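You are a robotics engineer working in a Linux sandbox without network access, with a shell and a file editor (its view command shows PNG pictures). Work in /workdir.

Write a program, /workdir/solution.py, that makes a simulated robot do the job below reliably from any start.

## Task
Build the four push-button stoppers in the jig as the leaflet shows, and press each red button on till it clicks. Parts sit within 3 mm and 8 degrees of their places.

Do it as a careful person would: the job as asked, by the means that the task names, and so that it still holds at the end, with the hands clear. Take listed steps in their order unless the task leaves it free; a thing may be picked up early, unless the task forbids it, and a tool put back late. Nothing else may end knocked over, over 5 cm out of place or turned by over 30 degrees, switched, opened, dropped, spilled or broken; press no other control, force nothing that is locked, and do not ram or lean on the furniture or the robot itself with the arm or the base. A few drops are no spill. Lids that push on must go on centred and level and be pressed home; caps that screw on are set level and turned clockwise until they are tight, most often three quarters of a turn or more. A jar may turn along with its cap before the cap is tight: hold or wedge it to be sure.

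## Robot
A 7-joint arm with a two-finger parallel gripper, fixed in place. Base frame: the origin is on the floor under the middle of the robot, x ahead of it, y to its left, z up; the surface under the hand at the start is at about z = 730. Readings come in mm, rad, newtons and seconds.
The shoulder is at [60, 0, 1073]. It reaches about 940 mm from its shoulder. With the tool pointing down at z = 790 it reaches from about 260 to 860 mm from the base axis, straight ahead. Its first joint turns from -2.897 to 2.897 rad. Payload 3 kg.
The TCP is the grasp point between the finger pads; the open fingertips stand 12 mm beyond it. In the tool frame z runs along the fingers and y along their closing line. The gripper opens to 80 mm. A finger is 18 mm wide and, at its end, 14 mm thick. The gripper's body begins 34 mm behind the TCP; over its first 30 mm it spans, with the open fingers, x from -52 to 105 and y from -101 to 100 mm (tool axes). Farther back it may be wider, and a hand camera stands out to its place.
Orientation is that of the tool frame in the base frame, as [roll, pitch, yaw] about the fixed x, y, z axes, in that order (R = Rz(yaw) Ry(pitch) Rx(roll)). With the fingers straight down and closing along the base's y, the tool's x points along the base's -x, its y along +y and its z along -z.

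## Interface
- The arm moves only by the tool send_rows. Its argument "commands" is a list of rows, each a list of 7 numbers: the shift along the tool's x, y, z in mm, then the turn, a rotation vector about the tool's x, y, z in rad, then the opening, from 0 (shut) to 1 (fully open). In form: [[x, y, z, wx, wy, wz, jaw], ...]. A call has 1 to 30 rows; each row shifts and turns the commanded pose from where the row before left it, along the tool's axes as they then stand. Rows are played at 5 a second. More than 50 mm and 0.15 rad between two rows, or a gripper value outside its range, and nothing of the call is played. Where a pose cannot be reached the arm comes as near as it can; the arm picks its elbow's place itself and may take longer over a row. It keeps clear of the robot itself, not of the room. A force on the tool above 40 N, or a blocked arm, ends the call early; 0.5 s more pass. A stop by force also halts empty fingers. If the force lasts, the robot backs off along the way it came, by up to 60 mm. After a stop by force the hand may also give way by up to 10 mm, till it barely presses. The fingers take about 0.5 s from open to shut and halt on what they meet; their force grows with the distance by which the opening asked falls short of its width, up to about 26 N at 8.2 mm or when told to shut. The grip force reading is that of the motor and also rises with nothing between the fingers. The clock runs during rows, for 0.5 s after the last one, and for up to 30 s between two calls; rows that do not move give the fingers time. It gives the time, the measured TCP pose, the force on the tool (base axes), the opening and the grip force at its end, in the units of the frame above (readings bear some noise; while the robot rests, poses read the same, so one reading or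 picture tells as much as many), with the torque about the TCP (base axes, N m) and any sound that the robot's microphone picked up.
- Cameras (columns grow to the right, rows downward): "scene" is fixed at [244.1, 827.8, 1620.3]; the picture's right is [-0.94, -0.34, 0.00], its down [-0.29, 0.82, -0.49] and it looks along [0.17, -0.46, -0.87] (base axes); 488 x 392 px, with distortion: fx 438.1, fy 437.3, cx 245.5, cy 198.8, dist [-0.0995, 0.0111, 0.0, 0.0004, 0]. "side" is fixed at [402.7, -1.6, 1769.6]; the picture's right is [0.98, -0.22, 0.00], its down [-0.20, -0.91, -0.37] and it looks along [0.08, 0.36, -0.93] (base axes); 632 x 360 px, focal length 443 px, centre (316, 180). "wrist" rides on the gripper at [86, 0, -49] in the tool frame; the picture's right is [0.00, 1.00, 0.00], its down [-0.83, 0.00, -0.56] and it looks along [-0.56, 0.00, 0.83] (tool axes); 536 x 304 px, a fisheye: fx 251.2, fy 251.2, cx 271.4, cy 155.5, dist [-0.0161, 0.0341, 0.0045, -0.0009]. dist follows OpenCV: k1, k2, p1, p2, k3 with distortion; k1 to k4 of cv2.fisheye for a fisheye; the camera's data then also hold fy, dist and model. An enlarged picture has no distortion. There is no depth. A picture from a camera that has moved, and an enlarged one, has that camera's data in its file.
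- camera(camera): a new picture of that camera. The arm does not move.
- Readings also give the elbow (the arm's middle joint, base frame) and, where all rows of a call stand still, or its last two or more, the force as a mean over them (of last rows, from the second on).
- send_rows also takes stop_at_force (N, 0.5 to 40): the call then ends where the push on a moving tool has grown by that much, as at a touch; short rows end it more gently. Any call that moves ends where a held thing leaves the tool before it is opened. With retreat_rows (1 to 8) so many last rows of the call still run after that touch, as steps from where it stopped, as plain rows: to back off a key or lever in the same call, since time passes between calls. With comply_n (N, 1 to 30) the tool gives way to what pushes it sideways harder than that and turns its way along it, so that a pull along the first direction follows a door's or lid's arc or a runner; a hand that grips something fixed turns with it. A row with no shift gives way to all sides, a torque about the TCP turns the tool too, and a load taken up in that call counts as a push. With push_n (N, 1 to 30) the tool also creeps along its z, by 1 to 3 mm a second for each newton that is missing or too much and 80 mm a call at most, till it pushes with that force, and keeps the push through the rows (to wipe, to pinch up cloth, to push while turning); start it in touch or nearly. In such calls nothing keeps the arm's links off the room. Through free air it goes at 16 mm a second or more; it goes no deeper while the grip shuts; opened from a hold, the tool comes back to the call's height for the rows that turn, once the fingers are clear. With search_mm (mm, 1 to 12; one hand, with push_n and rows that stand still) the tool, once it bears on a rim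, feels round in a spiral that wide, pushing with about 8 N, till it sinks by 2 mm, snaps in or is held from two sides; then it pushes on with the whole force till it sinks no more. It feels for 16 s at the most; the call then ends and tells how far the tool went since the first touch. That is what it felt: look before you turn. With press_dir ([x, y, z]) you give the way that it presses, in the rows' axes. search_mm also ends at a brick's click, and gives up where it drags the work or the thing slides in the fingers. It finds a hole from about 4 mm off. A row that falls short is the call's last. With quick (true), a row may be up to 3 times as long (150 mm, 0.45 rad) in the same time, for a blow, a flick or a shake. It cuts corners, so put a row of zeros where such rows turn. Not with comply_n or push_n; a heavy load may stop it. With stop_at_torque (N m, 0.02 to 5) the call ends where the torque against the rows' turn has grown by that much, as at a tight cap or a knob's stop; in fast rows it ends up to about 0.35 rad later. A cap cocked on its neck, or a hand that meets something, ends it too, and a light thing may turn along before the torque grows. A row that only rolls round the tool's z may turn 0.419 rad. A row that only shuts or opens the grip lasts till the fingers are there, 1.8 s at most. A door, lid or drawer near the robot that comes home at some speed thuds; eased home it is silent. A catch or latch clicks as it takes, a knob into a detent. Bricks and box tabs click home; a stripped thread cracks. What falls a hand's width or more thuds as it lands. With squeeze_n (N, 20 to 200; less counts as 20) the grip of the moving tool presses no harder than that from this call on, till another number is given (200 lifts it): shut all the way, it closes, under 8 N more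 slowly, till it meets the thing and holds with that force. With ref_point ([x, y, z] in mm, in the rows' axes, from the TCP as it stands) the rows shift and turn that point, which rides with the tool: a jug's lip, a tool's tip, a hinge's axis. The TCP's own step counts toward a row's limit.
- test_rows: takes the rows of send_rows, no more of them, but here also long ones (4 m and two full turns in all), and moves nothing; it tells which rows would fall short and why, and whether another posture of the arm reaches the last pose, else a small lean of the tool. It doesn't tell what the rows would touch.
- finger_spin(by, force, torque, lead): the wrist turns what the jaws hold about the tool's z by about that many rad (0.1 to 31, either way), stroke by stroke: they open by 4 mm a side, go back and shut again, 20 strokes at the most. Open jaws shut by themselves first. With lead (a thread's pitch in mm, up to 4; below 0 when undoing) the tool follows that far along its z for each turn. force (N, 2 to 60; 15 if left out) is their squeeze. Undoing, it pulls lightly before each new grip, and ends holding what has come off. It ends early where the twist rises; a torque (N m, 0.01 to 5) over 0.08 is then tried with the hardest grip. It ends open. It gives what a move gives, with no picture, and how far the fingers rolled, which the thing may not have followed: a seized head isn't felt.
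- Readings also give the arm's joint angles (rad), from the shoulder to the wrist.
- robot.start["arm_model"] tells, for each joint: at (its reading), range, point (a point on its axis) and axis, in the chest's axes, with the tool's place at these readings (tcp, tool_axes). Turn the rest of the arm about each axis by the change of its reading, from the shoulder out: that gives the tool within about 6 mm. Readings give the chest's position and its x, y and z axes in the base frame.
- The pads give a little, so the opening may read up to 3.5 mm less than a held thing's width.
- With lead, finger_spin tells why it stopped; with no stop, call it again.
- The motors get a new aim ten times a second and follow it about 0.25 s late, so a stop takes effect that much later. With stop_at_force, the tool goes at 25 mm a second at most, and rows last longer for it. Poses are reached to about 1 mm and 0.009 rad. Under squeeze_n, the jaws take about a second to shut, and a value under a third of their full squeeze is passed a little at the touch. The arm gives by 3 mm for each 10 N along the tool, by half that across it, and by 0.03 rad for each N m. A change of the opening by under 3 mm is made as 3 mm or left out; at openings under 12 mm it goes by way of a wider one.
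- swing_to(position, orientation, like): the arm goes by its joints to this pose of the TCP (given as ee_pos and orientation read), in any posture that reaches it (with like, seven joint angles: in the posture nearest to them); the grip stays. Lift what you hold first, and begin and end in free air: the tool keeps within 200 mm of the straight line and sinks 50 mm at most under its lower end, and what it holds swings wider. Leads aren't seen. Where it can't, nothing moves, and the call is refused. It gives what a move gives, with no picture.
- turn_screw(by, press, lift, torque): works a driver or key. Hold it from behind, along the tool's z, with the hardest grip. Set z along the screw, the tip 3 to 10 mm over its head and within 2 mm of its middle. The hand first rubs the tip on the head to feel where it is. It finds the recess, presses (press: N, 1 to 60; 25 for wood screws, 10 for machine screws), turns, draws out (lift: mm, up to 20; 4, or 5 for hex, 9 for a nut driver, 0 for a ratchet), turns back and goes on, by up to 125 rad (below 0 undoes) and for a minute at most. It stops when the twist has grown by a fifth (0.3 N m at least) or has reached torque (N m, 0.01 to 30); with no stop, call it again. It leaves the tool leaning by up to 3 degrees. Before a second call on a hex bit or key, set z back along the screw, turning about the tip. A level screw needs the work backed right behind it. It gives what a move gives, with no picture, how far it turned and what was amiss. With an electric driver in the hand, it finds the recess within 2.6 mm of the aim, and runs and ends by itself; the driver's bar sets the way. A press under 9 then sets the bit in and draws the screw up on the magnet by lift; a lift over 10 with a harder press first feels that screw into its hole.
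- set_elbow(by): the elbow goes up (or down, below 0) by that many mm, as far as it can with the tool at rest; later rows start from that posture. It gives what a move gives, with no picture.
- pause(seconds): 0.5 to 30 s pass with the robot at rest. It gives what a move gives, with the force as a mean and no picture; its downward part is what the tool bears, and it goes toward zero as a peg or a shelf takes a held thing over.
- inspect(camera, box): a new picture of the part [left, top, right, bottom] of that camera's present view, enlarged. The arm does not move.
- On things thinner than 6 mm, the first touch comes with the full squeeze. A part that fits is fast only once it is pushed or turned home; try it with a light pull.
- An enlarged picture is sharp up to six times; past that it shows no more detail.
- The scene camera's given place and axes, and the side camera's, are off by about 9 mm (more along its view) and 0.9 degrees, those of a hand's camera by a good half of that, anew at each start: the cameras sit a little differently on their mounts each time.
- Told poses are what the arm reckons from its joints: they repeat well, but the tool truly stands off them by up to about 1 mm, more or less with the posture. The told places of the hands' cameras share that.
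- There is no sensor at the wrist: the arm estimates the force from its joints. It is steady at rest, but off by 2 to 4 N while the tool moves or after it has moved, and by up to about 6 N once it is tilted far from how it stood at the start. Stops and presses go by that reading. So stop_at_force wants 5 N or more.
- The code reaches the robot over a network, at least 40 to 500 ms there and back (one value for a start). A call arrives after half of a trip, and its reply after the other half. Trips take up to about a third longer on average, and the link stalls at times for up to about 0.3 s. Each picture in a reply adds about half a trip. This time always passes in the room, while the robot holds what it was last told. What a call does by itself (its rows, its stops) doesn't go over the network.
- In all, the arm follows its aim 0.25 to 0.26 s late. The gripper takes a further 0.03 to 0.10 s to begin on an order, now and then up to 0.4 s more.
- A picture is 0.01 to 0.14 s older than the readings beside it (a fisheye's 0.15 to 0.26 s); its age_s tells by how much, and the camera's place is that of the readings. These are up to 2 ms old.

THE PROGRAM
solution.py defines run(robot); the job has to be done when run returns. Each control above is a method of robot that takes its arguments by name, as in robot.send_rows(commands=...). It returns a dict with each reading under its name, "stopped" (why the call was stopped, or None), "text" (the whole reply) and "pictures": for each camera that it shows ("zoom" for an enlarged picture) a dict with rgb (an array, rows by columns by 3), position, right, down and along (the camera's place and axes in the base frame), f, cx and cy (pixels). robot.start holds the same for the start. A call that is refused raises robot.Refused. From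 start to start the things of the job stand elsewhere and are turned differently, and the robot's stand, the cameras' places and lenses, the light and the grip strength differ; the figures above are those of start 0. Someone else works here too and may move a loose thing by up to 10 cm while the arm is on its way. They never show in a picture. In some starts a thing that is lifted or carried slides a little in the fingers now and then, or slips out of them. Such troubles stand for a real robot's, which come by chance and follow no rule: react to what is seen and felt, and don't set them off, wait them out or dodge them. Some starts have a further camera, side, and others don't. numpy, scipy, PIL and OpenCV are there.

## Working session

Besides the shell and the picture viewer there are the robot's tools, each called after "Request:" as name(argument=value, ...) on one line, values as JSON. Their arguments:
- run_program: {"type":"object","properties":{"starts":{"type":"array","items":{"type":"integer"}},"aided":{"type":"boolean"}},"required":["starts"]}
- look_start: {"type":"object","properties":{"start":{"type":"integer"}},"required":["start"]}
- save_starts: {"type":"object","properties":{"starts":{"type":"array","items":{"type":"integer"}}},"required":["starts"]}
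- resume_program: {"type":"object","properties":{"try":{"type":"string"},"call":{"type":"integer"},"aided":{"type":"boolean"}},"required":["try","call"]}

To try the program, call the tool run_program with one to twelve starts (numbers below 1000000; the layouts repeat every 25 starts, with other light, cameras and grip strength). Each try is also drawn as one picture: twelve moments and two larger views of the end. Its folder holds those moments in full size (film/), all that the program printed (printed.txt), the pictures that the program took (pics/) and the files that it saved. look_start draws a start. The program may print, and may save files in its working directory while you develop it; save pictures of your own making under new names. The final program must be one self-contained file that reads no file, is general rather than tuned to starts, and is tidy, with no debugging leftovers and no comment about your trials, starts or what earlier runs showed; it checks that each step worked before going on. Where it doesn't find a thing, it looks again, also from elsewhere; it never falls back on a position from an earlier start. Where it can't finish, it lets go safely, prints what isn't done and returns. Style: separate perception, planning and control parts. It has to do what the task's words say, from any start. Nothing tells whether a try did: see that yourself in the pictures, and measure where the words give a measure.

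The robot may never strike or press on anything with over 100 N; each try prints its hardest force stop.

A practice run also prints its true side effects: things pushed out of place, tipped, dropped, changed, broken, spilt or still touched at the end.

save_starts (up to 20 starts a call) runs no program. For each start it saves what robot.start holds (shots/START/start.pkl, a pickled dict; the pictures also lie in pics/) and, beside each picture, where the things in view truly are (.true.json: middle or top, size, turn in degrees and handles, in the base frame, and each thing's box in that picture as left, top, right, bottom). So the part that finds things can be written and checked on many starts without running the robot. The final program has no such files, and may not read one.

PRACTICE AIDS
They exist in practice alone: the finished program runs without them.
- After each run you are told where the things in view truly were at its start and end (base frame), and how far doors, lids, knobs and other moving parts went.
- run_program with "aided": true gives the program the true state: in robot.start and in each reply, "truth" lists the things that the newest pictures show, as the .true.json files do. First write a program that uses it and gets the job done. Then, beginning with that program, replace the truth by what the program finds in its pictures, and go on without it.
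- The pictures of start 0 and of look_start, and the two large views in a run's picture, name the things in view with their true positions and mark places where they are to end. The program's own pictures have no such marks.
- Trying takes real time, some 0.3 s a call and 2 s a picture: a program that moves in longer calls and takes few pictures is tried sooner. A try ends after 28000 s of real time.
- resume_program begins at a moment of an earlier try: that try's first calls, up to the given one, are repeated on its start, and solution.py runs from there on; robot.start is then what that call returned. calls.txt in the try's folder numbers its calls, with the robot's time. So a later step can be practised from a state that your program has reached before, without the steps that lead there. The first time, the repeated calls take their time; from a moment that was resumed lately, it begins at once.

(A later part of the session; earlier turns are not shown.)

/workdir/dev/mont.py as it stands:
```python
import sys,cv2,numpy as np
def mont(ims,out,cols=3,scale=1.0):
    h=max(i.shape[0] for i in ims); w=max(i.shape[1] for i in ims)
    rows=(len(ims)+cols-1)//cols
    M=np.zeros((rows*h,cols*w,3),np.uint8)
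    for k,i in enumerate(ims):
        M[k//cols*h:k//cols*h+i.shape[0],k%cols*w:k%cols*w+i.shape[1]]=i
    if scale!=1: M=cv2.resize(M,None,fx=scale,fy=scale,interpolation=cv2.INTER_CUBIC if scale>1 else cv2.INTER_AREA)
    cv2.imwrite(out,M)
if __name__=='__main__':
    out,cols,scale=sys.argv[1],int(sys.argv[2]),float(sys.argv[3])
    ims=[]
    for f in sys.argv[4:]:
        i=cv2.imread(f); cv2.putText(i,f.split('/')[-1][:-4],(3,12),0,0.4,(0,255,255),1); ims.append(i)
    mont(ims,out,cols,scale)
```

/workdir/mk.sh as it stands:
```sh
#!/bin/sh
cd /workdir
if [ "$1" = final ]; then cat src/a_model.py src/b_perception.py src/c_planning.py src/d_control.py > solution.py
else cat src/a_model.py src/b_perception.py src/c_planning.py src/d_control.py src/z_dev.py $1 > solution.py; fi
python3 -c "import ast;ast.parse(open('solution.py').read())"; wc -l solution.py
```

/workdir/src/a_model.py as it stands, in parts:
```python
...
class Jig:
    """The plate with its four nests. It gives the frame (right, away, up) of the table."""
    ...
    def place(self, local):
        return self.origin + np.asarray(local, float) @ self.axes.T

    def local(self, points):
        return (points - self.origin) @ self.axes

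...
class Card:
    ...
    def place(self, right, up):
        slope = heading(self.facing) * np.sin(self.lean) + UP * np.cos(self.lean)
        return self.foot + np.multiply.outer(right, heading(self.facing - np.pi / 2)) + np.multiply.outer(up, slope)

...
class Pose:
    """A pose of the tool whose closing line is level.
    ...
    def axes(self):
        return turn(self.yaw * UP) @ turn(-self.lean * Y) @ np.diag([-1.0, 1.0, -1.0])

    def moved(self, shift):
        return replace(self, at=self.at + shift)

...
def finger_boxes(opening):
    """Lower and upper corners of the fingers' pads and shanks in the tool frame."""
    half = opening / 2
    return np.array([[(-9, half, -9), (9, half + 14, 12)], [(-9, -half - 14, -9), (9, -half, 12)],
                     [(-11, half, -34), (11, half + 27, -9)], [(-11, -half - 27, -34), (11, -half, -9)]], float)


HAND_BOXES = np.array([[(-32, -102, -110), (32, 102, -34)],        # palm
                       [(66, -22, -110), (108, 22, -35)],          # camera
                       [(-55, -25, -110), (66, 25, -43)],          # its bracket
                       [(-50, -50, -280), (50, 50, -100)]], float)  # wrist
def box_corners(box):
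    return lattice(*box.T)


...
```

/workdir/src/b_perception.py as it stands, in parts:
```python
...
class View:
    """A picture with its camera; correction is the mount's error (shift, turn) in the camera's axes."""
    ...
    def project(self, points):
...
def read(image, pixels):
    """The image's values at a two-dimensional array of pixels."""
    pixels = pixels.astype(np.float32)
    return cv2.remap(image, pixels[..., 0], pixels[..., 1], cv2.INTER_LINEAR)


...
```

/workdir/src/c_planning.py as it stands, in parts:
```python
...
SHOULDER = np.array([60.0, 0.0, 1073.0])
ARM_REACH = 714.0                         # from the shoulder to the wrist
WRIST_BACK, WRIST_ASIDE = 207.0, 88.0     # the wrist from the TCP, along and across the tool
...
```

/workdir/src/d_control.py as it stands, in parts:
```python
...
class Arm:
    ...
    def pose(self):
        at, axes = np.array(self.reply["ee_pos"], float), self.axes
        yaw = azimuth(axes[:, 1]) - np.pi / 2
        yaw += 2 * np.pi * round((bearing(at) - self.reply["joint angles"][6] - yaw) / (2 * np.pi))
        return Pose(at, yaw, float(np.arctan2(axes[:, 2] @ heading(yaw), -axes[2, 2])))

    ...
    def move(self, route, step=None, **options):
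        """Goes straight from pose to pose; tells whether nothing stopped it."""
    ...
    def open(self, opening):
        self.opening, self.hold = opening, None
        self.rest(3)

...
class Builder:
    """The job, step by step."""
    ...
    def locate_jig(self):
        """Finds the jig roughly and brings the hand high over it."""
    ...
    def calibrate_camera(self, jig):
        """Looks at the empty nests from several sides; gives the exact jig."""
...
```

```bash
cd /workdir; cat src/d_control.py
```

```text
# ======================================================================================
# Control
# ======================================================================================

FULL_OPENING = 80.0


class Trouble(Exception):
    """A step did not work; the message says how."""


class Dropped(Trouble):
    """The held part has left the fingers."""


class Arm:
    """Moves of the tool between poses, and of the fingers."""

    def __init__(self, robot):
        self.robot, self.reply = robot, robot.start
        self.opening = min(self.reply["grip_width"], FULL_OPENING)
        self.hold = None
        self.sounds = []

    @property
    def axes(self):
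        return Rotation.from_euler("xyz", self.reply["orientation"]).as_matrix()

    @property
    def pose(self):
        at, axes = np.array(self.reply["ee_pos"], float), self.axes
        yaw = azimuth(axes[:, 1]) - np.pi / 2
        yaw += 2 * np.pi * round((bearing(at) - self.reply["joint angles"][6] - yaw) / (2 * np.pi))
        return Pose(at, yaw, float(np.arctan2(axes[:, 2] @ heading(yaw), -axes[2, 2])))

    @property
    def width(self):
        return self.reply["grip_width"]

    @property
    def fingers(self):
        return Fingers(self.pose, self.width)

    def send(self, rows, **options):
        """Plays rows of shift and turn; tells whether they ran to their end."""
        jaw = min(self.opening / FULL_OPENING, 1.0)
        self.reply = self.robot.send_rows(commands=[[*map(float, row), jaw] for row in rows], **options)
        self.sounds += [line for line in self.reply["text"].splitlines() if line.startswith("heard")]
        if self.hold and self.width < self.hold.kind.width / 2:
            kind, self.hold = self.hold.kind, None
            raise Dropped(f"the {kind.name} left the fingers")
        return not self.reply["stopped"]

    def rest(self, rows, **options):
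        return self.send(np.zeros((rows, 6)), **options)

    def move(self, route, step=None, **options):
        """Goes straight from pose to pose; tells whether nothing stopped it."""
        step = step or (22 if self.hold else 42)
        poses = [pose for a, b in zip([self.pose] + route, route) for pose in a.steps_to(b, step, 0.13)]
        for first in range(0, len(poses), 29):
            at, axes, rows = self.pose.at, self.axes, []
            for pose in poses[first:first + 29]:
                swing = Rotation.from_matrix(axes.T @ pose.axes).as_rotvec()
                swing *= np.linalg.norm(swing) > 0.007
                rows.append([*((pose.at - at) @ axes), *swing])
                at, axes = pose.at, axes @ turn(swing)
            if not self.send(rows + [np.zeros(6)], **options):
                return False
        return True

    def settle(self, pose, tolerance=0.35):
        """Goes to a pose close by and takes out the error that a move leaves."""
        for _ in range(4):
            if abs(self.pose.at - pose.at).max() < tolerance:
                return
            self.move([pose])

    def lower(self, pose, step, force):
        """Goes to a pose gently; tells whether it got there without meeting anything."""
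        self.move([pose], step, stop_at_force=force)
        return np.linalg.norm(self.pose.at - pose.at) < 2.0

    def open(self, opening):
        self.opening, self.hold = opening, None
        self.rest(3)

    def close(self, squeeze):
        self.opening = 0.0
        self.rest(6, squeeze_n=squeeze)


class HandCamera:
    def __init__(self, arm):
        self.arm, self.correction = arm, np.zeros(6)
        self.lens = View(arm.robot.camera(camera="wrist")["pictures"]["wrist"])
        self.mount = (self.lens.eye - arm.pose.at) @ arm.axes, arm.axes.T @ self.lens.axes

    def aim(self, target, distance, yaw, lean):
        """The pose that has the target in the middle of the picture."""
        pose = Pose(target, yaw, lean)
        return pose.moved(-pose.axes @ (self.mount[0] + distance * self.mount[1][:, 2]))

    def shoot(self, points, margin=4):
        """An enlarged picture that takes in the points."""
        self.lens.told = self.arm.pose.at + self.arm.axes @ self.mount[0], self.arm.axes @ self.mount[1]
        pixels = self.lens.correct(self.correction).project(points)
        lower = np.clip(pixels.min(0) - margin, 0, self.lens.size - 24)
        upper = np.clip(pixels.max(0) + margin, lower + 24, self.lens.size)
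        reply = self.arm.robot.inspect(camera="wrist", box=[float(edge) for edge in (*lower, *upper)])
        return View(reply["pictures"]["zoom"], self.correction)


class Builder:
    """The job, step by step."""

    def __init__(self, robot):
        self.robot, self.arm = robot, Arm(robot)
        self.camera = HandCamera(self.arm)
        self.scene, self.bodies = None, None

    # ---------------------------------------------------------------- getting to know the table

    def locate_jig(self):
        """Finds the jig roughly and brings the hand high over it."""
        arm, high = self.arm, TABLE_HEIGHT + 325
        guesses = [find_jig(View(picture), TABLE_HEIGHT) for picture in self.robot.start["pictures"].values()]
        lookouts = [(jig.origin, jig.facing) for jig in guesses if jig]
        lookouts += [(SHOULDER + 520 * heading(angle), angle) for angle in bearing(arm.pose.at) + np.array([0, -0.7, 0.7, -1.4])]
        arm.opening = FULL_OPENING
        for target, facing in lookouts:
            arm.move([arm.pose.at_height(high), Pose(target - 90 * heading(facing), facing).at_height(high)])
            jig = find_jig(View(self.robot.camera(camera="wrist")["pictures"]["wrist"]), TABLE_HEIGHT)
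            if jig:
                return jig
        raise Trouble("the jig was not found")

    def calibrate_camera(self, jig):
        """Looks at the empty nests from several sides; gives the exact jig."""
        target = jig.place([0, 0, PLATE_HEIGHT])
        outline = jig.place(lattice([-150, 150], [-36, 36], [PLATE_HEIGHT]))
        sides = [(0, -30, 280), (70, 0, 300), (0, 0, 260), (-70, 0, 300), (0, 20, 280), (0, 0, 190)]
        for attempt in range(3):
            views = []
            for yaw, lean, distance in sides:
                self.arm.move([self.camera.aim(target, distance + 15 * attempt, jig.facing + np.radians(yaw), np.radians(lean))])
                self.arm.rest(1)
                views.append(self.camera.shoot(outline))
            correction, found, misfit = calibrate(views, jig)
            if misfit < 0.8:
                self.camera.correction = correction
                return found
        raise Trouble("the nests could not be measured")

    def read_leaflet(self, jig):
        """Finds the leaflet and reads which body goes in which nest."""
        card = None
        for right, distance in ((0, 450), (-70, 420), (70, 420), (0, 500)):
            self.arm.move([self.camera.aim(jig.place([right, 220, 115]), distance, jig.facing, np.radians(28))])
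            card = find_card([self.camera.shoot(jig.place(lattice([-340, 340], [130, 300], [0, 200])))], jig) or card
            if card:
                panel = card.place(*lattice([95, 210], [160, 240]).T)
                bodies = read_body_order(self.camera.shoot(panel), card)
                if bodies:
                    return card, bodies
        raise Trouble("the leaflet could not be read")

    def note(self, parts):
        """Puts freshly seen parts in the map."""
        for part in parts:
            rivals = [other for other in self.scene.loose if overlap(part, other)]
            if all(part.score > other.score for other in rivals):
                self.scene.loose = [other for other in self.scene.loose if other not in rivals] + [part]

    def look_over(self, area):
        """A picture of an area (left, right, near, far) of the table, and the parts in it."""
        corners = lattice(np.linspace(area[0], area[1], 3), area[2:], [0, 35])
        view = self.camera.shoot(self.scene.jig.place(corners))
        area = np.clip(area, np.repeat(WORK_AREA[::2], 2), np.repeat(WORK_AREA[1::2], 2))
        return view, spot_parts(view, self.scene, self.arm.fingers, area)

    def survey(self, shift=0.0):
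        """Maps the loose parts afresh."""
        jig, seen = self.scene.jig, []
        self.arm.opening = FULL_OPENING
        rights = np.array([-330, -110, 110, 330]) + shift
        for right in rights[::-1] if jig.local(self.arm.pose.at)[0] > 0 else rights:
            pose = Pose(jig.place([right, -50, 305]), jig.facing, np.radians(-10))
            while not reachable(pose) and level_distance(pose.at, SHOULDER) > 500:
                pose = pose.moved(-20 * heading(bearing(pose.at)))
            self.travel(pose)
            for near, far in ((WORK_AREA[2] - 10, 40), (-10, WORK_AREA[3] - 30)):
                seen += self.look_over((right - 180, right + 180, near, far))[1]
        self.scene.loose = []
        self.note(seen)

    def look_round(self, point):
        """Looks from higher up at the table round a point."""
        jig = self.scene.jig
        right, away, _ = jig.local(point)
        pose = Pose(jig.place([right, min(away, 0), 230]), jig.facing, np.radians(-10))
        while not reachable(pose) and level_distance(pose.at, SHOULDER) > 500:
            pose = pose.moved(-20 * heading(bearing(pose.at)))
        self.arm.opening = FULL_OPENING
        self.travel(pose)
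        self.note(self.look_over((right - 135, right + 135, away - 135, away + 135))[1])

    # ---------------------------------------------------------------- handling parts

    def travel(self, goal):
        arm = self.arm
        route = plan_route(self.scene, arm.pose, goal, max(arm.opening, arm.width), arm.hold)
        if route is None:
            raise Trouble("there is no clear way")
        if not arm.move(route):
            raise Trouble(f"the move was stopped: {arm.reply['stopped']}")

    def rise(self, height):
        self.arm.move([self.arm.pose.at_height(max(self.arm.pose.at[2], self.scene.jig.table + height))])

    def sight(self, grasp):
        """Looks at a part and its neighbours from over it; gives the part as it stands now, or None."""
        right, away, _ = self.scene.jig.local(grasp.part.foot)
        view, parts = self.look_over((right - 62, right + 62, away - 62, away + 62))
        part = fit_part(view, grasp.part, 6, covers=[self.arm.fingers])
        rivals = [other for other in parts if overlap(other, part) and other.kind is not part.kind]
        self.scene.loose = [other for other in self.scene.loose if other is not grasp.part and not any(overlap(other, new) for new in parts)]
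        if part.score < GOOD_FIT or rivals or not (part.kind is SPRING or has_tint(view, part)):
            self.scene.loose += parts
            return None
        self.scene.loose += [part] + [other for other in parts if not overlap(other, part)]
        return part

    def take(self, grasp):
        """Takes a part off the table; tells whether it is in the fingers."""
        arm, scene, table = self.arm, self.scene, self.scene.jig.table
        arm.opening = grasp.opening
        self.travel(grasp.pose.at_height(table + HOVER))
        part = self.sight(grasp)
        if part is None:
            self.look_round(grasp.part.foot)
            return False
        pose = grasp.pose.moved(part.foot - grasp.part.foot)
        if room(descent(pose, table), obstacles(scene, without=part), grasp.opening) < min(grasp.room, 4) - 0.9:
            return False
        arm.move([pose.at_height(table + HOVER)])
        if not arm.lower(pose.moved(2 * UP), 5, 9):
            self.rise(HOVER)
            return False
        arm.settle(pose, 0.5)
        hold = Hold.of(part, arm.pose)
        arm.close(part.kind.squeeze)
        if not -4.5 < arm.width - part.kind.width < 1.5:
            arm.open(grasp.opening)
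            self.rise(HOVER)
            return False
        scene.loose.remove(part)
        arm.hold = hold
        self.rise(CARRY + pose.at[2] - table)
        return True

    def put_down(self):
        """Stands the held part on bare table."""
        arm, hold = self.arm, self.arm.hold
        goal = plan_put_down(self.scene, hold, arm.pose)
        if goal is None:
            raise Trouble(f"there is no room to put the {hold.kind.name} down")
        self.travel(goal.moved(CARRY * UP))
        arm.move([goal.moved(20 * UP)])
        arm.lower(goal, 2, 6)
        arm.open(hold.kind.width + 14)
        self.scene.loose.append(Part(hold.kind, hold.part(goal).foot))
        self.rise(HOVER)

    def fetch(self, kind, nest):
        """Gets a part of this kind into the upright hand."""
        surveys = 0
        for _ in range(10):
            grasp = choose_grasp(self.scene, kind, nest.floor)
            if grasp is None and surveys == 2:
                break
            if grasp is None:
                self.survey(shift=(45, -45)[surveys])
                surveys += 1
            elif self.take(grasp):
                if grasp.pose.lean == 0:
                    return
                self.put_down()
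        raise Trouble(f"no {kind.name} could be picked up")

    def check_hold(self):
        """Measures the part in the fingers; tells whether it still sits as it was taken."""
        arm = self.arm
        expected = arm.hold.part(arm.pose)
        view = self.camera.shoot(expected.skin(), 14)
        part = fit_part(view, expected, 3, covers=[arm.fingers])
        if part.score < GOOD_FIT or level_distance(part.foot, expected.foot) > 2:
            return False
        arm.hold = Hold.of(part, arm.pose)
        return True

    def over_nest(self, nest, height):
        """The pose that centres the held part over a nest, its foot so high over the plate."""
        pose = Pose(nest.axis, self.scene.jig.facing)
        return pose.moved(nest.axis + height * UP - self.arm.hold.part(pose).foot)

    def insert(self, nest):
        """Lowers the held part into its place; tells whether it went in and was let go."""
        arm, kind = self.arm, self.arm.hold.kind
        entry = NEST_RING.height if kind is STEM else STEM.shape.height
        self.travel(self.over_nest(nest, STEM.shape.height + 8))
        if kind is STEM:
            arm.move([self.over_nest(nest, entry + 8)])
        for _ in range(3):
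            if not self.check_hold():
                break
            arm.settle(self.over_nest(nest, entry + 3))
            if self.press_on(nest) if kind is BUTTON else arm.lower(self.over_nest(nest, kind.let_go), 2.5, 7):
                arm.open(kind.width + 12)
                self.rise(102)
                return True
            arm.move([self.over_nest(nest, entry + 8)])
        arm.move([self.over_nest(nest, STEM.shape.height + 8)])
        self.put_down()
        return False

    def press_on(self, nest):
        """Sets the held button on its stem and presses; tells whether it clicked."""
        arm = self.arm
        arm.sounds.clear()
        arm.lower(self.over_nest(nest, BUTTON.seat + 0.5), 1.5, 6)
        for options in ({"push_n": 11}, {"push_n": 16}, {"push_n": 16, "search_mm": 2}):
            if not any("snap" in sound or "click" in sound for sound in arm.sounds):
                arm.rest(10, **options)
        return any("snap" in sound or "click" in sound for sound in arm.sounds)

    def confirm(self, nest, kind):
        """Looks whether a part of this kind sits home in the nest, and notes where the stem's tip is."""
        arm = self.arm
        arm.open(70)
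        expected = Part(kind, nest.axis + kind.seat * UP)
        stem = Part(STEM, nest.axis)
        view = self.camera.shoot(np.vstack([expected.skin(), stem.skin()]), 10)
        part = fit_part(view, expected, 3, covers=[arm.fingers, nest])
        if part.score < GOOD_FIT or level_distance(part.foot, nest.floor) > 2.5:
            return False
        nest.parts.append(part)
        if kind is not BUTTON:
            tip = fit_part(view, stem, 2, covers=[arm.fingers] + nest.parts[1:], shape=STEM_TIP)
            nest.axis = tip.foot if tip.score > GOOD_FIT and level_distance(tip.foot, part.foot) < 1.5 else part.foot - kind.seat * UP
        return True

    def add(self, nest, kind):
        """Adds one part to a nest; tells whether that worked."""
        for _ in range(5):
            try:
                self.fetch(kind, nest)
                if self.insert(nest):
                    return self.confirm(nest, kind)
            except Dropped:
                place = self.arm.pose.at
                self.rise(HOVER + 25)
                self.look_round(place)
        return False

    # ---------------------------------------------------------------- the job

    def prepare(self):
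        jig = self.calibrate_camera(self.locate_jig())
        card, self.bodies = self.read_leaflet(jig)
        self.scene = Scene(jig, card)
        self.survey()

    def build(self):
        """Does the leaflet's steps in their order; gives what is left undone."""
        nests, undone = self.scene.jig.nests, []
        for done, step in enumerate([[STEM] * 4, [SEAL] * 4, self.bodies, [SPRING] * 4, [BUTTON] * 4]):
            for nest, kind in zip(nests, step):
                if len(nest.parts) == done and not self.add(nest, kind):
                    undone.append(f"nest {nest.name}, from the {kind.name} on")
        return undone

    def withdraw(self):
        """Lets go of anything held and takes the hand clear."""
        if self.arm.hold:
            self.put_down()
        self.arm.move([self.arm.pose.moved(90 * UP)])


def run(robot):
    builder = Builder(robot)
    try:
        builder.prepare()
        undone = builder.build()
    except (Trouble, robot.Refused) as trouble:
        undone = [str(trouble)]
    builder.withdraw()
    print("Not done: " + "; ".join(undone) if undone else "All four stoppers are built and their buttons clicked.")
```

View /workdir/start0/pics/000_scene.png

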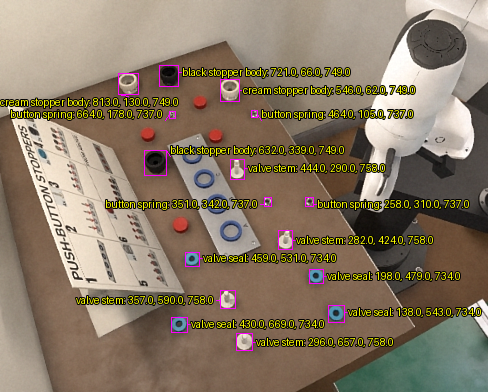

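```bash
cd /workdir; ls runs; ls runs/012_start0 runs/012_start0/v | head -120; ls shots; ls dev; cat dev/layouts.py; cat dev/t_wall.py
```

```text
002_start0
003_start0
004_start0
004_start3
005_start1
005_start10
005_start2
005_start4
005_start6
005_start8
006_start0
007_start0
008_start0
009_start0
010_start0
011_start0
012_start0
runs/012_start0:
calls.txt
film
film.png
log.txt
pics
printed.txt
solution.py
v
views.pkl

runs/012_start0/v:
006_calibrate_camera.png
009_calibrate_camera.png
012_calibrate_camera.png
015_calibrate_camera.png
018_calibrate_camera.png
021_calibrate_camera.png
023_read_leaflet.png
024_read_leaflet.png
026_look_over.png
027_look_over.png
029_look_over.png
030_look_over.png
032_look_over.png
033_look_over.png
035_look_over.png
036_look_over.png
038_look_over.png
049_check_hold.png
058_confirm.png
060_look_over.png
069_check_hold.png
076_confirm.png
078_look_over.png
089_check_hold.png
097_confirm.png
099_look_over.png
110_check_hold.png
119_confirm.png
121_look_over.png
129_check_hold.png
135_confirm.png
137_look_over.png
144_check_hold.png
152_look_over.png
159_check_hold.png
167_confirm.png
169_look_over.png
176_check_hold.png
183_confirm.png
185_look_over.png
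197_look_over.png
204_check_hold.png
210_confirm.png
212_look_over.png
219_check_hold.png
228_confirm.png
230_look_over.png
237_check_hold.png
243_confirm.png
245_look_over.png
0
1
10
11
2
3
4
5
6
7
8
9
base.py
cal0.pkl
calib0.py
cam.py
exp1.py
exp2.py
exp3.py
exp4.py
fit.py
kin.py
layouts.pkl
layouts.py
leaf0.py
mont.py
prof.py
t_cover.py
t_dbg.py
t_perc.py
t_plan.py
t_wall.py
src=open('dev/t_perc.py').read(); exec(src[:src.index('for f in sorted(cal0)')])
OUT={}
for f in sorted(cache):
    L=pickle.load(open(f,'rb')); d,o,fa,cf,cfa=cache[f]; jig=Jig(o,fa); s=f.split('start')[1].split('/')[0]; scene=Scene(jig,Card(cf,cfa)); P=[]
    for l in L:
        if l['tag']=='surveyz': P+=spot_parts(View(l['pic'],d),scene,Fingers(pose_of(l),l['w']),WORK_AREA)
    Q=[]
    for p in sorted(P,key=lambda p:-p.score):
        if not any(overlap(p,q) for q in Q): Q.append(p)
    for tf in glob.glob(f'shots/{s}/pics/*.true.json'):
        for th in json.load(open(tf))['things']:
            if th['name'] in NAMES:
                p=Part(NAMES[th['name']],np.array([*th['centre'][:2],jig.table]))
                if not any(overlap(p,q) for q in Q): Q.append(p); print('   not seen',s,p.kind.name,jig.local(p.foot).round())
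    OUT[s]=(o,fa,cf,cfa,[(p.kind.name,p.foot) for p in Q])
    print(s,len(Q),*[k.name[:3]+str([tuple(int(x) for x in jig.local(p.foot)[:2]) for p in Q if p.kind is k]).replace(' ','') for k in KINDS])
pickle.dump(OUT,open('dev/layouts.pkl','wb'))
src=open('dev/t_perc.py').read(); exec(src[:src.index('for f in sorted(cal0)')])
ims=[]
for f in sorted(cache):
    L=pickle.load(open(f,'rb')); d,o,fa,cf,cfa=cache[f]; jig=Jig(o,fa); s=f.split('start')[1].split('/')[0]
    V=[View(l['pic'],d) for l in L if l['tag'] in('surveyz','leafz')]
    out=[]
    for name,ax,rng,spans in (('right',0,np.arange(400,540,1.),[(-200,-50),(100,300)]),('left',0,np.arange(-400,-540,-1.),[(-200,-50),(100,300)]),('far',1,np.arange(350,520,1.),[(-450,-330),(330,440)]),('near',1,np.arange(-200,-300,-1.),[(-400,-200),(200,400)])):
        for a,b in spans:
            G=lattice(rng,np.linspace(a,b,30),[0]).reshape(len(rng),30,3)
            if ax==1: G=G[...,[1,0,2]]
            num=np.zeros(len(rng)-4); den=num*0
            for v in V:
                px=v.project(jig.place(G)); ok=v.shows(px); ok=ok[4:]&ok[:-4]; I=read(v.log[...,2].copy(),px); num+=((I[4:]-I[:-4])*ok).sum(1); den+=ok.sum(1)
            r=num/(den+3); k=abs(r).argmax(); out.append(f'{name} {rng[k+2]:.0f}({r[k]:.1f})')
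    T={}
    for tf in glob.glob(f'shots/{s}/pics/*.true.json'):
        for th in json.load(open(tf))['things']: T[tuple(th['centre'])]=th['name']
    print(s,*out,'\n   ',[(n[:12],jig.local(np.array(c))[:2].round().tolist(),round(level_distance(np.array(c),np.array([60,0])))) for c,n in T.items() if jig.local(np.array(c))[0]>355])
```

```bash
cd /workdir; python3 dev/mont.py /tmp/m1.png 3 0.75 runs/012_start0/v/{049,129,144,159,176,204}_check_hold.png; tail -30 runs/012_start0/log.txt | cut -c1-260; ls runs/012_start0/film
```

```text
    fit <black body [454.5, 390.8, 753.1] ax s0.73> moved [0.19, 0.1, 0.0] 
    fit <stem [454.3, 390.7, 740.1] ax s0.61> moved [0.03, 0.04, 0.0] tip
   < confirm True
  < add True
  > add [C, black body]
   > fetch [black body, C]
    > take [<G <black body [720.6, 67.6, 730.1] ax s0.83> <P [720.6, 67.6, 760.1] y40 l0> o68 r30.0>]
     > travel [<P [720.6, 67.6, 810.1] y40 l0>]
      #244 t386.0 n11  [715.1, 78.9, 808.0] F [-27.6, 22.5, 0.9] w 67.2 0.2
     > sight [<G <black body [720.6, 67.6, 730.1] ax s0.83> <P [720.6, 67.6, 760.1] y40 l0> o68 r30.0>]
      > look_over [[317.30, 441.30, -103.48, 20.52]]
       #245 inspect
      < look_over [View, [<black body [721.1, 66.6, 730.1] ax s0.71>]]
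      fit <black body [721.1, 66.6, 730.1] ax s0.71> moved [0.5, -0.96, 0.0] 
     < sight <black body [721.1, 66.6, 730.1] ax s0.71>
     #246 t387.7 n2  [715.3, 78.7, 808.0] F [-7.4, 6.4, 1.2] w 67.2 0.0 stopped in row 2: the force on the tool passed its limit at 43 N (the readings are from after the stop); the commanded pose is now the measured one
     #247 t388.7 n11 {'stop_at_force': 9} [715.6, 78.8, 808.4] F [-3.8, 4.1, 0.7] w 67.2 0.0 stopped in row 2: the force on the tool changed by as much as was asked; the commanded pose now lies on the row's line, as far along as the tool got
     #248 t389.7 n2  [715.0, 80.7, 810.7] F [-6.5, 7.1, 1.9] w 67.2 0.0
    < take False
    > take [<G <black body [721.1, 66.6, 730.1] ax s0.71> <P [721.1, 66.6, 760.1] y50 l0> o68 r30.0>]
     > travel [<P [721.1, 66.6, 810.1] y50 l0>]
      #249 t390.9 n3  [712.2, 75.4, 808.7] F [-0.8, 3.1, -0.7] w 67.2 0.1 stopped in row 3: the force on the tool passed its limit at 40 N (the readings are from after the stop); the commanded pose is now the measured one
     ! travel Trouble('the move was stopped: stopped in row 3: the force on the tool passed its limit at 40 N (the readings are from after the stop); the commanded pose is now the measured one')
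    ! take Trouble('the move was stopped: stopped in row 3: the force on the tool passed its limit at 40 N (the readings are from after the stop); the commanded pose is now the measured one')
   ! fetch Trouble('the move was stopped: stopped in row 3: the force on the tool passed its limit at 40 N (the readings are from after the stop); the commanded pose is now the measured one')
  ! add Trouble('the move was stopped: stopped in row 3: the force on the tool passed its limit at 40 N (the readings are from after the stop); the commanded pose is now the measured one')
 ! build Trouble('the move was stopped: stopped in row 3: the force on the tool passed its limit at 40 N (the readings are from after the stop); the commanded pose is now the measured one')
 > withdraw []
  #250 t392.4 n4  [711.6, 77.5, 895.8] F [-6.6, 7.3, -1.3] w 67.2 0.0
 real 626 cpu 22
00_0s.png
01_22s.png
02_42s.png
03_67s.png
04_92s.png
05_110s.png
06_139s.png
07_164s.png
08_211s.png
09_269s.png
10_318s.png
11_392s.png
```

View /tmp/m1.png

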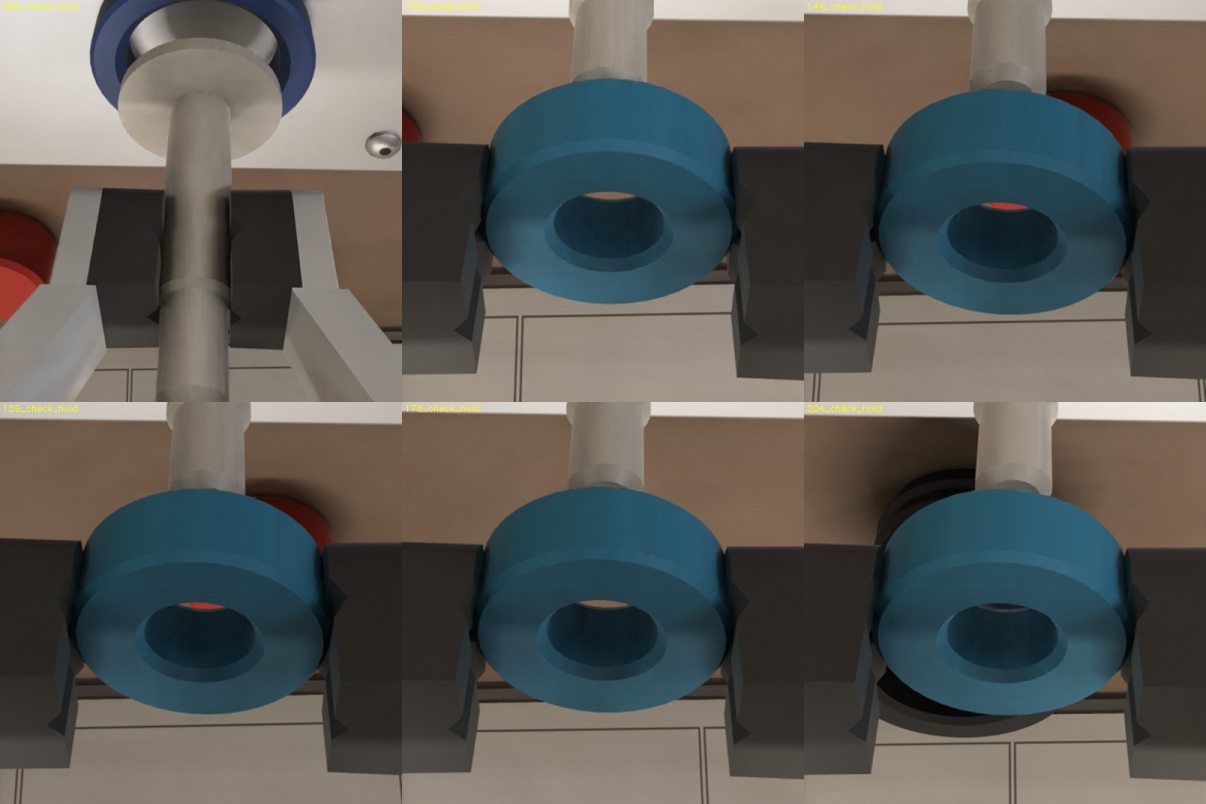

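View /workdir/runs/012_start0/film.png

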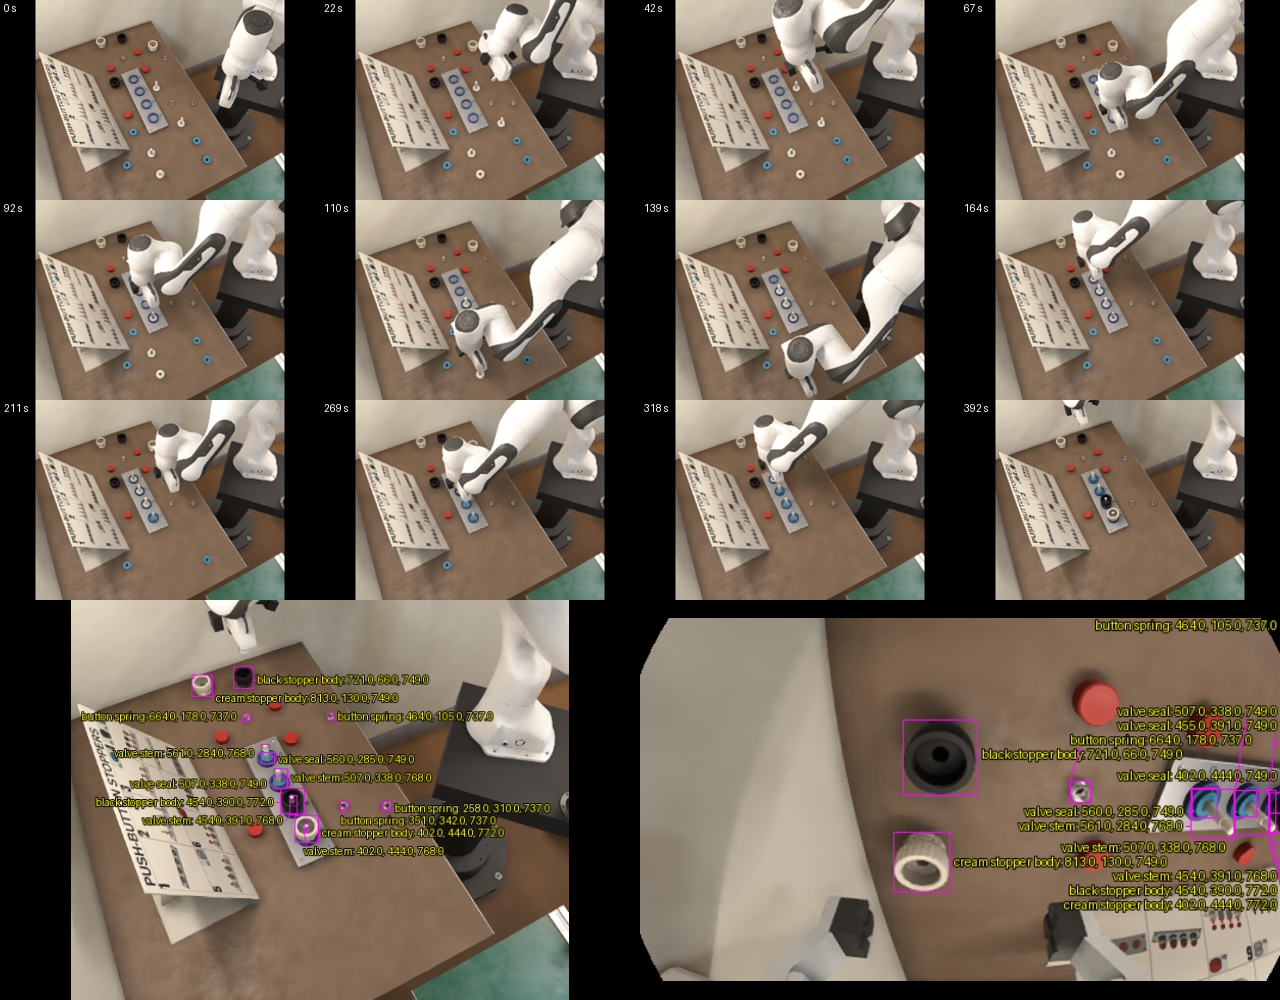

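```bash
cd /workdir; cat dev/kin.py | head -40; cat dev/base.py | head -60; sed -n 1,25p dev/t_perc.py; python3 - <<'E'
import pickle,glob,numpy as np
s=pickle.load(open('shots/0/start.pkl','rb'))
print(s['arm_model'])
L=pickle.load(open(glob.glob('runs/005_start6/*.pkl')[0],'rb')); print(L[0].keys())
E
grep -n "seal" runs/012_start0/log.txt | grep fit | cut -c1-150; grep "squeeze_n': 20}" runs/012_start0/log.txt | cut -c1-150
```

```text
import pickle,numpy as np
from scipy.spatial.transform import Rotation as Rot
from scipy.optimize import least_squares
st=pickle.load(open('shots/0/start.pkl','rb')); am=st['arm_model']
if __name__=='__main__': print(am)
import numpy as np, cv2, pickle
from scipy.spatial.transform import Rotation as Rot
LOG=open('log.txt','w')
def RofO(o): return Rot.from_euler('xyz',o).as_matrix()
def down(yaw,pitch=0.0):
    # camera looks out along azimuth yaw; pitch>0 tilts the fingers outward
    return Rot.from_euler('z',yaw).as_matrix()@Rot.from_euler('y',-pitch).as_matrix()@np.diag([-1.,1,-1])
class Arm:
    def __init__(s,robot):
        s.r=robot; s.last=robot.start; s.p=np.array(robot.start['ee_pos'],float); s.R=RofO(robot.start['orientation']); s.jaw=min(1,robot.start['grip_width']/80); s.log=[]
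    def go(s,p,R=None,jaw=None,step=45,rstep=0.14,extra=1,**kw):
        p=np.array(p,float); R=s.R if R is None else R
        if jaw is not None: s.jaw=jaw
        rv=Rot.from_matrix(s.R.T@R).as_rotvec()
        n=max(1,int(np.ceil(max(np.linalg.norm(p-s.p)/step,np.linalg.norm(rv)/rstep))))
        rows=[];Rc=s.R;d=(p-s.p)/n
        for i in range(n):
            rows.append([*(Rc.T@d),*(rv/n),s.jaw]); Rc=Rc@Rot.from_rotvec(rv/n).as_matrix()
        rows+= [[0,0,0,0,0,0,s.jaw]]*extra
        for i in range(0,len(rows),30):
            s.last=s.r.send_rows(commands=[[float(x) for x in r] for r in rows[i:i+30]],**kw)
            if s.last['stopped']: break
        s.p=p;s.R=R
        l=s.last
        e=np.array(l['ee_pos'])-p; er=Rot.from_matrix(RofO(l['orientation'])@R.T).as_rotvec()
        print(file=LOG,*('go',np.round(p,1),'err',np.round(e,2),np.round(er,4),'F',l['ft_force'],'w',l['grip_width'],l['grip_force'],l['stopped'],'t',l['clock'],))
        if l['stopped']:
            s.p=np.array(l['ee_pos'],float); s.R=RofO(l['orientation'])
        return l
    def pic(s,box=None,cam='wrist'):
        r=s.r.camera(camera=cam) if box is None else s.r.inspect(camera=cam,box=[float(b) for b in box])
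        p=r['pictures'][cam if box is None else 'zoom']
        s.log.append(dict(pic=p,ee=s.last['ee_pos'],o=s.last['orientation'],q=s.last['joint angles'],truth=r.get('truth'),box=box,w=s.last['grip_width']))
        return p
    def save(s): pickle.dump(s.log,open('log.pkl','wb'))
class Eye:
    def __init__(s,arm):
        s.a=arm; st=arm.r.start; s.w=dict(arm.r.camera(camera='wrist')['pictures']['wrist']); v=View(s.w); R=RofO(st['orientation'])
        s.t=R.T@(v.p-st['ee_pos']); s.M=R.T@v.R
    def now(s):
        v=View(s.w); R=RofO(s.a.last['orientation']); v.p=s.a.last['ee_pos']+R@s.t; v.R=R@s.M; return v
    def zoom(s,P,margin=6,tag=None):
        uv=s.now().project(np.array(P,float).reshape(-1,3)); lo=np.clip(uv.min(0)-margin,0,[535,303]); hi=np.clip(uv.max(0)+margin,1,[536,304])
        p=s.a.pic([*lo,*hi]); s.a.log[-1]['tag']=tag; return p
    def full(s,tag=None):
        p=s.a.pic(); s.a.log[-1]['tag']=tag; return p
    def pose(s,target,R,dist,ang=0.0):
        d=R@s.M@np.array([0,np.sin(ang),np.cos(ang)]); return np.array(target)-d*dist-R@s.t
import sys,pickle,glob,json,time
exec(open('src/a_model.py').read()+open('src/b_perception.py').read())
sys.path.insert(0,'dev'); from mont import mont
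cal0=pickle.load(open('dev/cal0.pkl','rb'))
NAMES={'valve stem':STEM,'valve seal':SEAL,'cream stopper body':CREAM_BODY,'black stopper body':BLACK_BODY,'button spring':SPRING,'push button':BUTTON}
def pose_of(l):
    R=Rotation.from_euler('xyz',l['o']).as_matrix(); yaw=azimuth(R[:,1])-np.pi/2
    return Pose(np.array(l['ee']),yaw,np.arctan2(R[:,2]@heading(yaw),-R[2,2]))
try: cache=pickle.load(open('/tmp/cache.pkl','rb'))
except Exception: cache={}
for f in sorted(cal0):
    L=pickle.load(open(f,'rb')); s=f.split('start')[1].split('/')[0]
    t=time.time()
    if f not in cache:
        j0=find_jig(View(L[0]['pic']),730)
        d,jig,err=calibrate([View(l['pic']) for l in L if l['tag']=='cal'],j0); t1=time.time()
        card=find_card([View(l['pic'],d) for l in L if l['tag']=='leafz'],jig)
        print(f,'err',round(err,2),(d-cal0[f][0])[:3].round(2),np.degrees((d-cal0[f][0])[3:]).round(2),jig.origin.round(2),np.degrees(jig.facing).round(2),'card',jig.local(card.foot).round(1),np.degrees(card.facing-jig.facing).round(1),round(t1-t,1),round(time.time()-t1,1))
        cache[f]=(d,jig.origin,jig.facing,card.foot,card.facing)
    d,o,fa,cf,cfa=cache[f]; jig=Jig(o,fa); card=Card(cf,cfa); scene=Scene(jig,card)
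    print([ [k.name[:5] for k in (read_body_order(View(l['pic'],d),card) or [])] for l in L if l['tag']=='leafz'])
    T={}
    for tf in glob.glob(f'shots/{s}/pics/*.true.json'):
        for th in json.load(open(tf))['things']:
            if th['name'] in NAMES: T[tuple(th['centre'])]=NAMES[th['name']]
{'at': [1.27618, -0.40143, 0.02531, 2.69182, 0.01309, 0.85067, 1.2898], 'range': [[-2.86234, 2.86234], [-1.72788, 1.72788], [-2.86234, 2.86234], [0.10472, 3.03687], [-2.86234, 2.86234], [-0.57596, 3.12414], [-3.64774, 2.07694]], 'point': [[60.0, 0.0, 0.0], [60.0, 0.0, 0.0], [24.1, -118.2, 290.9], [44.2, -44.9, 323.1], [137.9, 285.2, 132.1], [137.9, 285.2, 132.1], [162.3, 369.8, 25.1]], 'axis': [[0.0, 0.0, 1.0], [-0.9569, 0.2903, 0.0], [-0.1134, -0.374, 0.9205], [-0.9634, 0.2679, -0.0099], [0.2078, 0.7228, -0.6591], [-0.9611, 0.2761, -0.0001], [0.0003, 0.0005, -1.0]], 'slides': [False, False, False, False, False, False, False], 'tcp': [162.3, 369.9, -74.9], 'tool_axes': [[-1.0, -0.0013, -0.0003], [-0.0013, 1.0, 0.0005], [0.0003, 0.0005, -1.0]]}
dict_keys(['pic', 'ee', 'o', 'q', 'truth', 'box', 'w', 'tag'])
243:      fit <seal [459.6, 531.1, 730.1] ax s0.78> moved [0.66, -0.4, 0.0] 
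257:     fit <seal [401.6, 444.5, 804.5] ax s0.52> moved [0.19, -0.24, 0.0] 
267:    fit <seal [401.6, 444.4, 744.1] ax s0.83> moved [-0.14, -0.18, 0.0] 
280:      fit <seal [198.2, 479.6, 730.1] ax s0.81> moved [0.11, -0.45, 0.0] 
293:     fit <seal [456.8, 392.5, 804.7] ax s0.40> moved [1.74, 0.93, 0.0] 
312:      fit <seal [401.8, 277.9, 730.1] ax s0.85> moved [0.26, 0.19, 0.0] 
325:     fit <seal [456.1, 391.4, 804.2] ax s0.40> moved [0.99, 0.7, 0.0] 
337:    fit <seal [454.6, 391.0, 744.1] ax s0.79> moved [-0.69, 0.46, 0.0] 
350:      fit <seal [138.5, 543.3, 730.1] ax s0.78> moved [0.37, -0.67, 0.0] 
363:     fit <seal [509.3, 339.4, 805.3] ax s0.47> moved [1.26, 0.03, 0.0] 
374:    fit <seal [507.2, 338.1, 744.1] ax s0.85> moved [-0.83, -0.43, 0.0] 
387:      fit <seal [429.2, 669.7, 730.1] ax s0.77> moved [-0.12, -0.14, 0.0] 
409:      fit <seal [358.5, 603.0, 730.1] ax s0.76> moved [-0.1, 0.12, 0.0] 
422:     fit <seal [563.4, 285.4, 805.2] ax s0.42> moved [1.66, 0.44, 0.0] 
432:    fit <seal [560.6, 285.0, 744.1] ax s0.84> moved [-0.56, 0.66, 0.0] 
     #126 t177.1 n6 {'squeeze_n': 20} [459.4, 531.4, 744.1] F [1.2, 2.6, 0.7] w 27.0 17.1
     #141 t202.0 n6 {'squeeze_n': 20} [198.1, 479.3, 744.0] F [-1.4, 1.2, 1.0] w 27.2 15.4
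     #156 t228.2 n6 {'squeeze_n': 20} [401.6, 277.8, 743.6] F [-0.5, 2.5, -0.1] w 27.0 15.9
     #173 t255.7 n6 {'squeeze_n': 20} [138.3, 543.4, 743.5] F [-1.0, 3.2, 2.1] w 27.0 15.1
     #189 t287.3 n6 {'squeeze_n': 20} [429.2, 670.0, 745.8] F [-2.9, 0.1, 0.0] w 27.2 15.7
     #201 t310.2 n6 {'squeeze_n': 20} [358.7, 602.8, 743.9] F [0.5, 1.4, 2.2] w 27.0 15.6
```

```bash
cd /workdir; cat > /tmp/a.py <<'E'
src=open('dev/t_perc.py').read(); exec(src[:src.index('for f in sorted(cal0)')])
ims=[]
for f in sorted(cache):
    L=pickle.load(open(f,'rb')); s=f.split('start')[1].split('/')[0]; d,o,fa,cf,cfa=cache[f]; jig=Jig(o,fa)
    cv2.imwrite(f'/tmp/f_{s}.png',L[0]['pic']['rgb'][...,::-1])
    st=pickle.load(open(f'shots/{s}/start.pkl','rb'))
    print(s,'shoulder',jig.local(np.array([60,0,730.])).round(),'start',jig.local(np.array(st['ee_pos'])).round(),np.degrees(fa).round(),st['orientation'], [l['tag'] for l in L][:0])
E
python3 /tmp/a.py; python3 dev/mont.py /tmp/m1.png 3 0.75 /tmp/f_*.png
```

```text
0 shoulder [ -42. -556.    0.] start [-230. -221.  268.] 45.0 [3.142, 0.0, -3.14] []
3 shoulder [-234. -538.   -0.] start [-253.  -60.  330.] 0.0 [-3.141, 0.0, 3.14] []
1 shoulder [  11. -506.   -0.] start [-223. -216.  250.] 45.0 [3.141, 0.0, -3.14] []
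10 shoulder [ -43. -607.   -1.] start [ 141. -193.  252.] 45.0 [-3.141, 0.002, -3.14] []
2 shoulder [ -39. -555.   -0.] start [-255. -196.  278.] 45.0 [3.141, 0.0, -3.141] []
4 shoulder [ -39. -656.   -0.] start [ 103. -214.  251.] 45.0 [3.142, 0.0, -3.141] []
6 shoulder [ -87. -555.    0.] start [ 183. -157.  242.] 45.0 [-3.142, 0.0, -3.139] []
8 shoulder [ -92. -505.    0.] start [-266. -144.  250.] 45.0 [-3.142, 0.0, 3.142] []
```

View /tmp/m1.png

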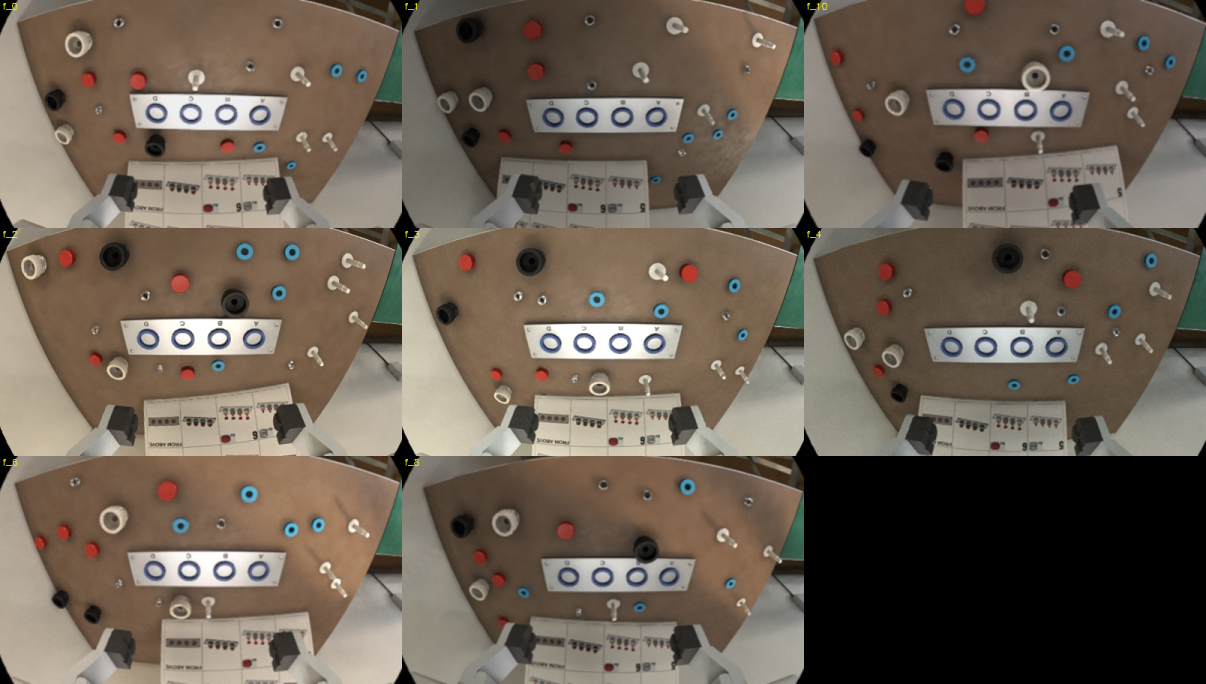

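```bash
cd /workdir; cat > dev/exp5.py <<'E'

def _run(robot):
    b = Builder(robot); arm = b.arm
    jig = b.calibrate_camera(b.locate_jig())
    arm.opening = 40.0
    f = jig.facing; R = np.radians
    def support(pose):
        n = jig.axes[:, 0] @ pose.axes
        return max((box_corners(x) @ n).max() for x in np.vstack([HAND_BOXES[:3], finger_boxes(40)]))
    tests = [(0, 0), (-45, 0), (-90, 0), (-90, 10), (-90, 20), (-90, 30), (-90, 38), (-70, 30), (-50, 30), (90, 0), (90, -30), (90, -45), (90, -55), (110, -45), (130, -45)]
    for yaw, lean in tests:
        p = Pose(jig.place([300, -60, 190]), f + R(yaw), R(lean))
        arm.move([Pose(jig.place([300, -60, 190]), arm.pose.yaw, arm.pose.lean), p])
        s = support(p)
        a = Pose(jig.place([469 - s - 16, -60, 190]), p.yaw, p.lean)
        arm.move([a], 20, stop_at_force=8)
        F0 = np.array(arm.reply['ft_force'])
        arm.move([a.moved(jig.axes[:, 0] * 50)], 2, stop_at_force=6)
        u = jig.local(arm.pose.at)[0]; F = (np.array(arm.reply['ft_force']) - F0) @ jig.axes[:, 0]
        print(yaw, lean, 'model', round(s, 1), 'u', round(u, 1), 'sum', round(u + s, 1), 'F', round(F, 1), 'T', np.round(np.array(arm.reply['torque']) @ arm.axes, 2), 'stopped' if arm.reply['stopped'] else 'free', np.degrees([arm.pose.yaw - f, arm.pose.lean]).round(1), arm.reply['joint angles'], arm.reply['elbow'])
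        arm.move([a.moved(-jig.axes[:, 0] * 10)])
        if (yaw, lean) in ((0, 0), (-90, 30), (90, -45), (90, 0)):
            v = View(robot.start['pictures']['scene']); c = v.project(arm.pose.at - 70 * arm.axes[:, 2])
            robot.inspect(camera='scene', box=[float(x) for x in (max(c[0] - 50, 0), max(c[1] - 40, 0), c[0] + 50, max(c[1] + 40, 30))])
    arm.move([Pose(jig.place([250, -60, 200]), arm.pose.yaw, arm.pose.lean)])
E
./mk.sh dev/exp5.py
```

```text
1318 solution.py
```

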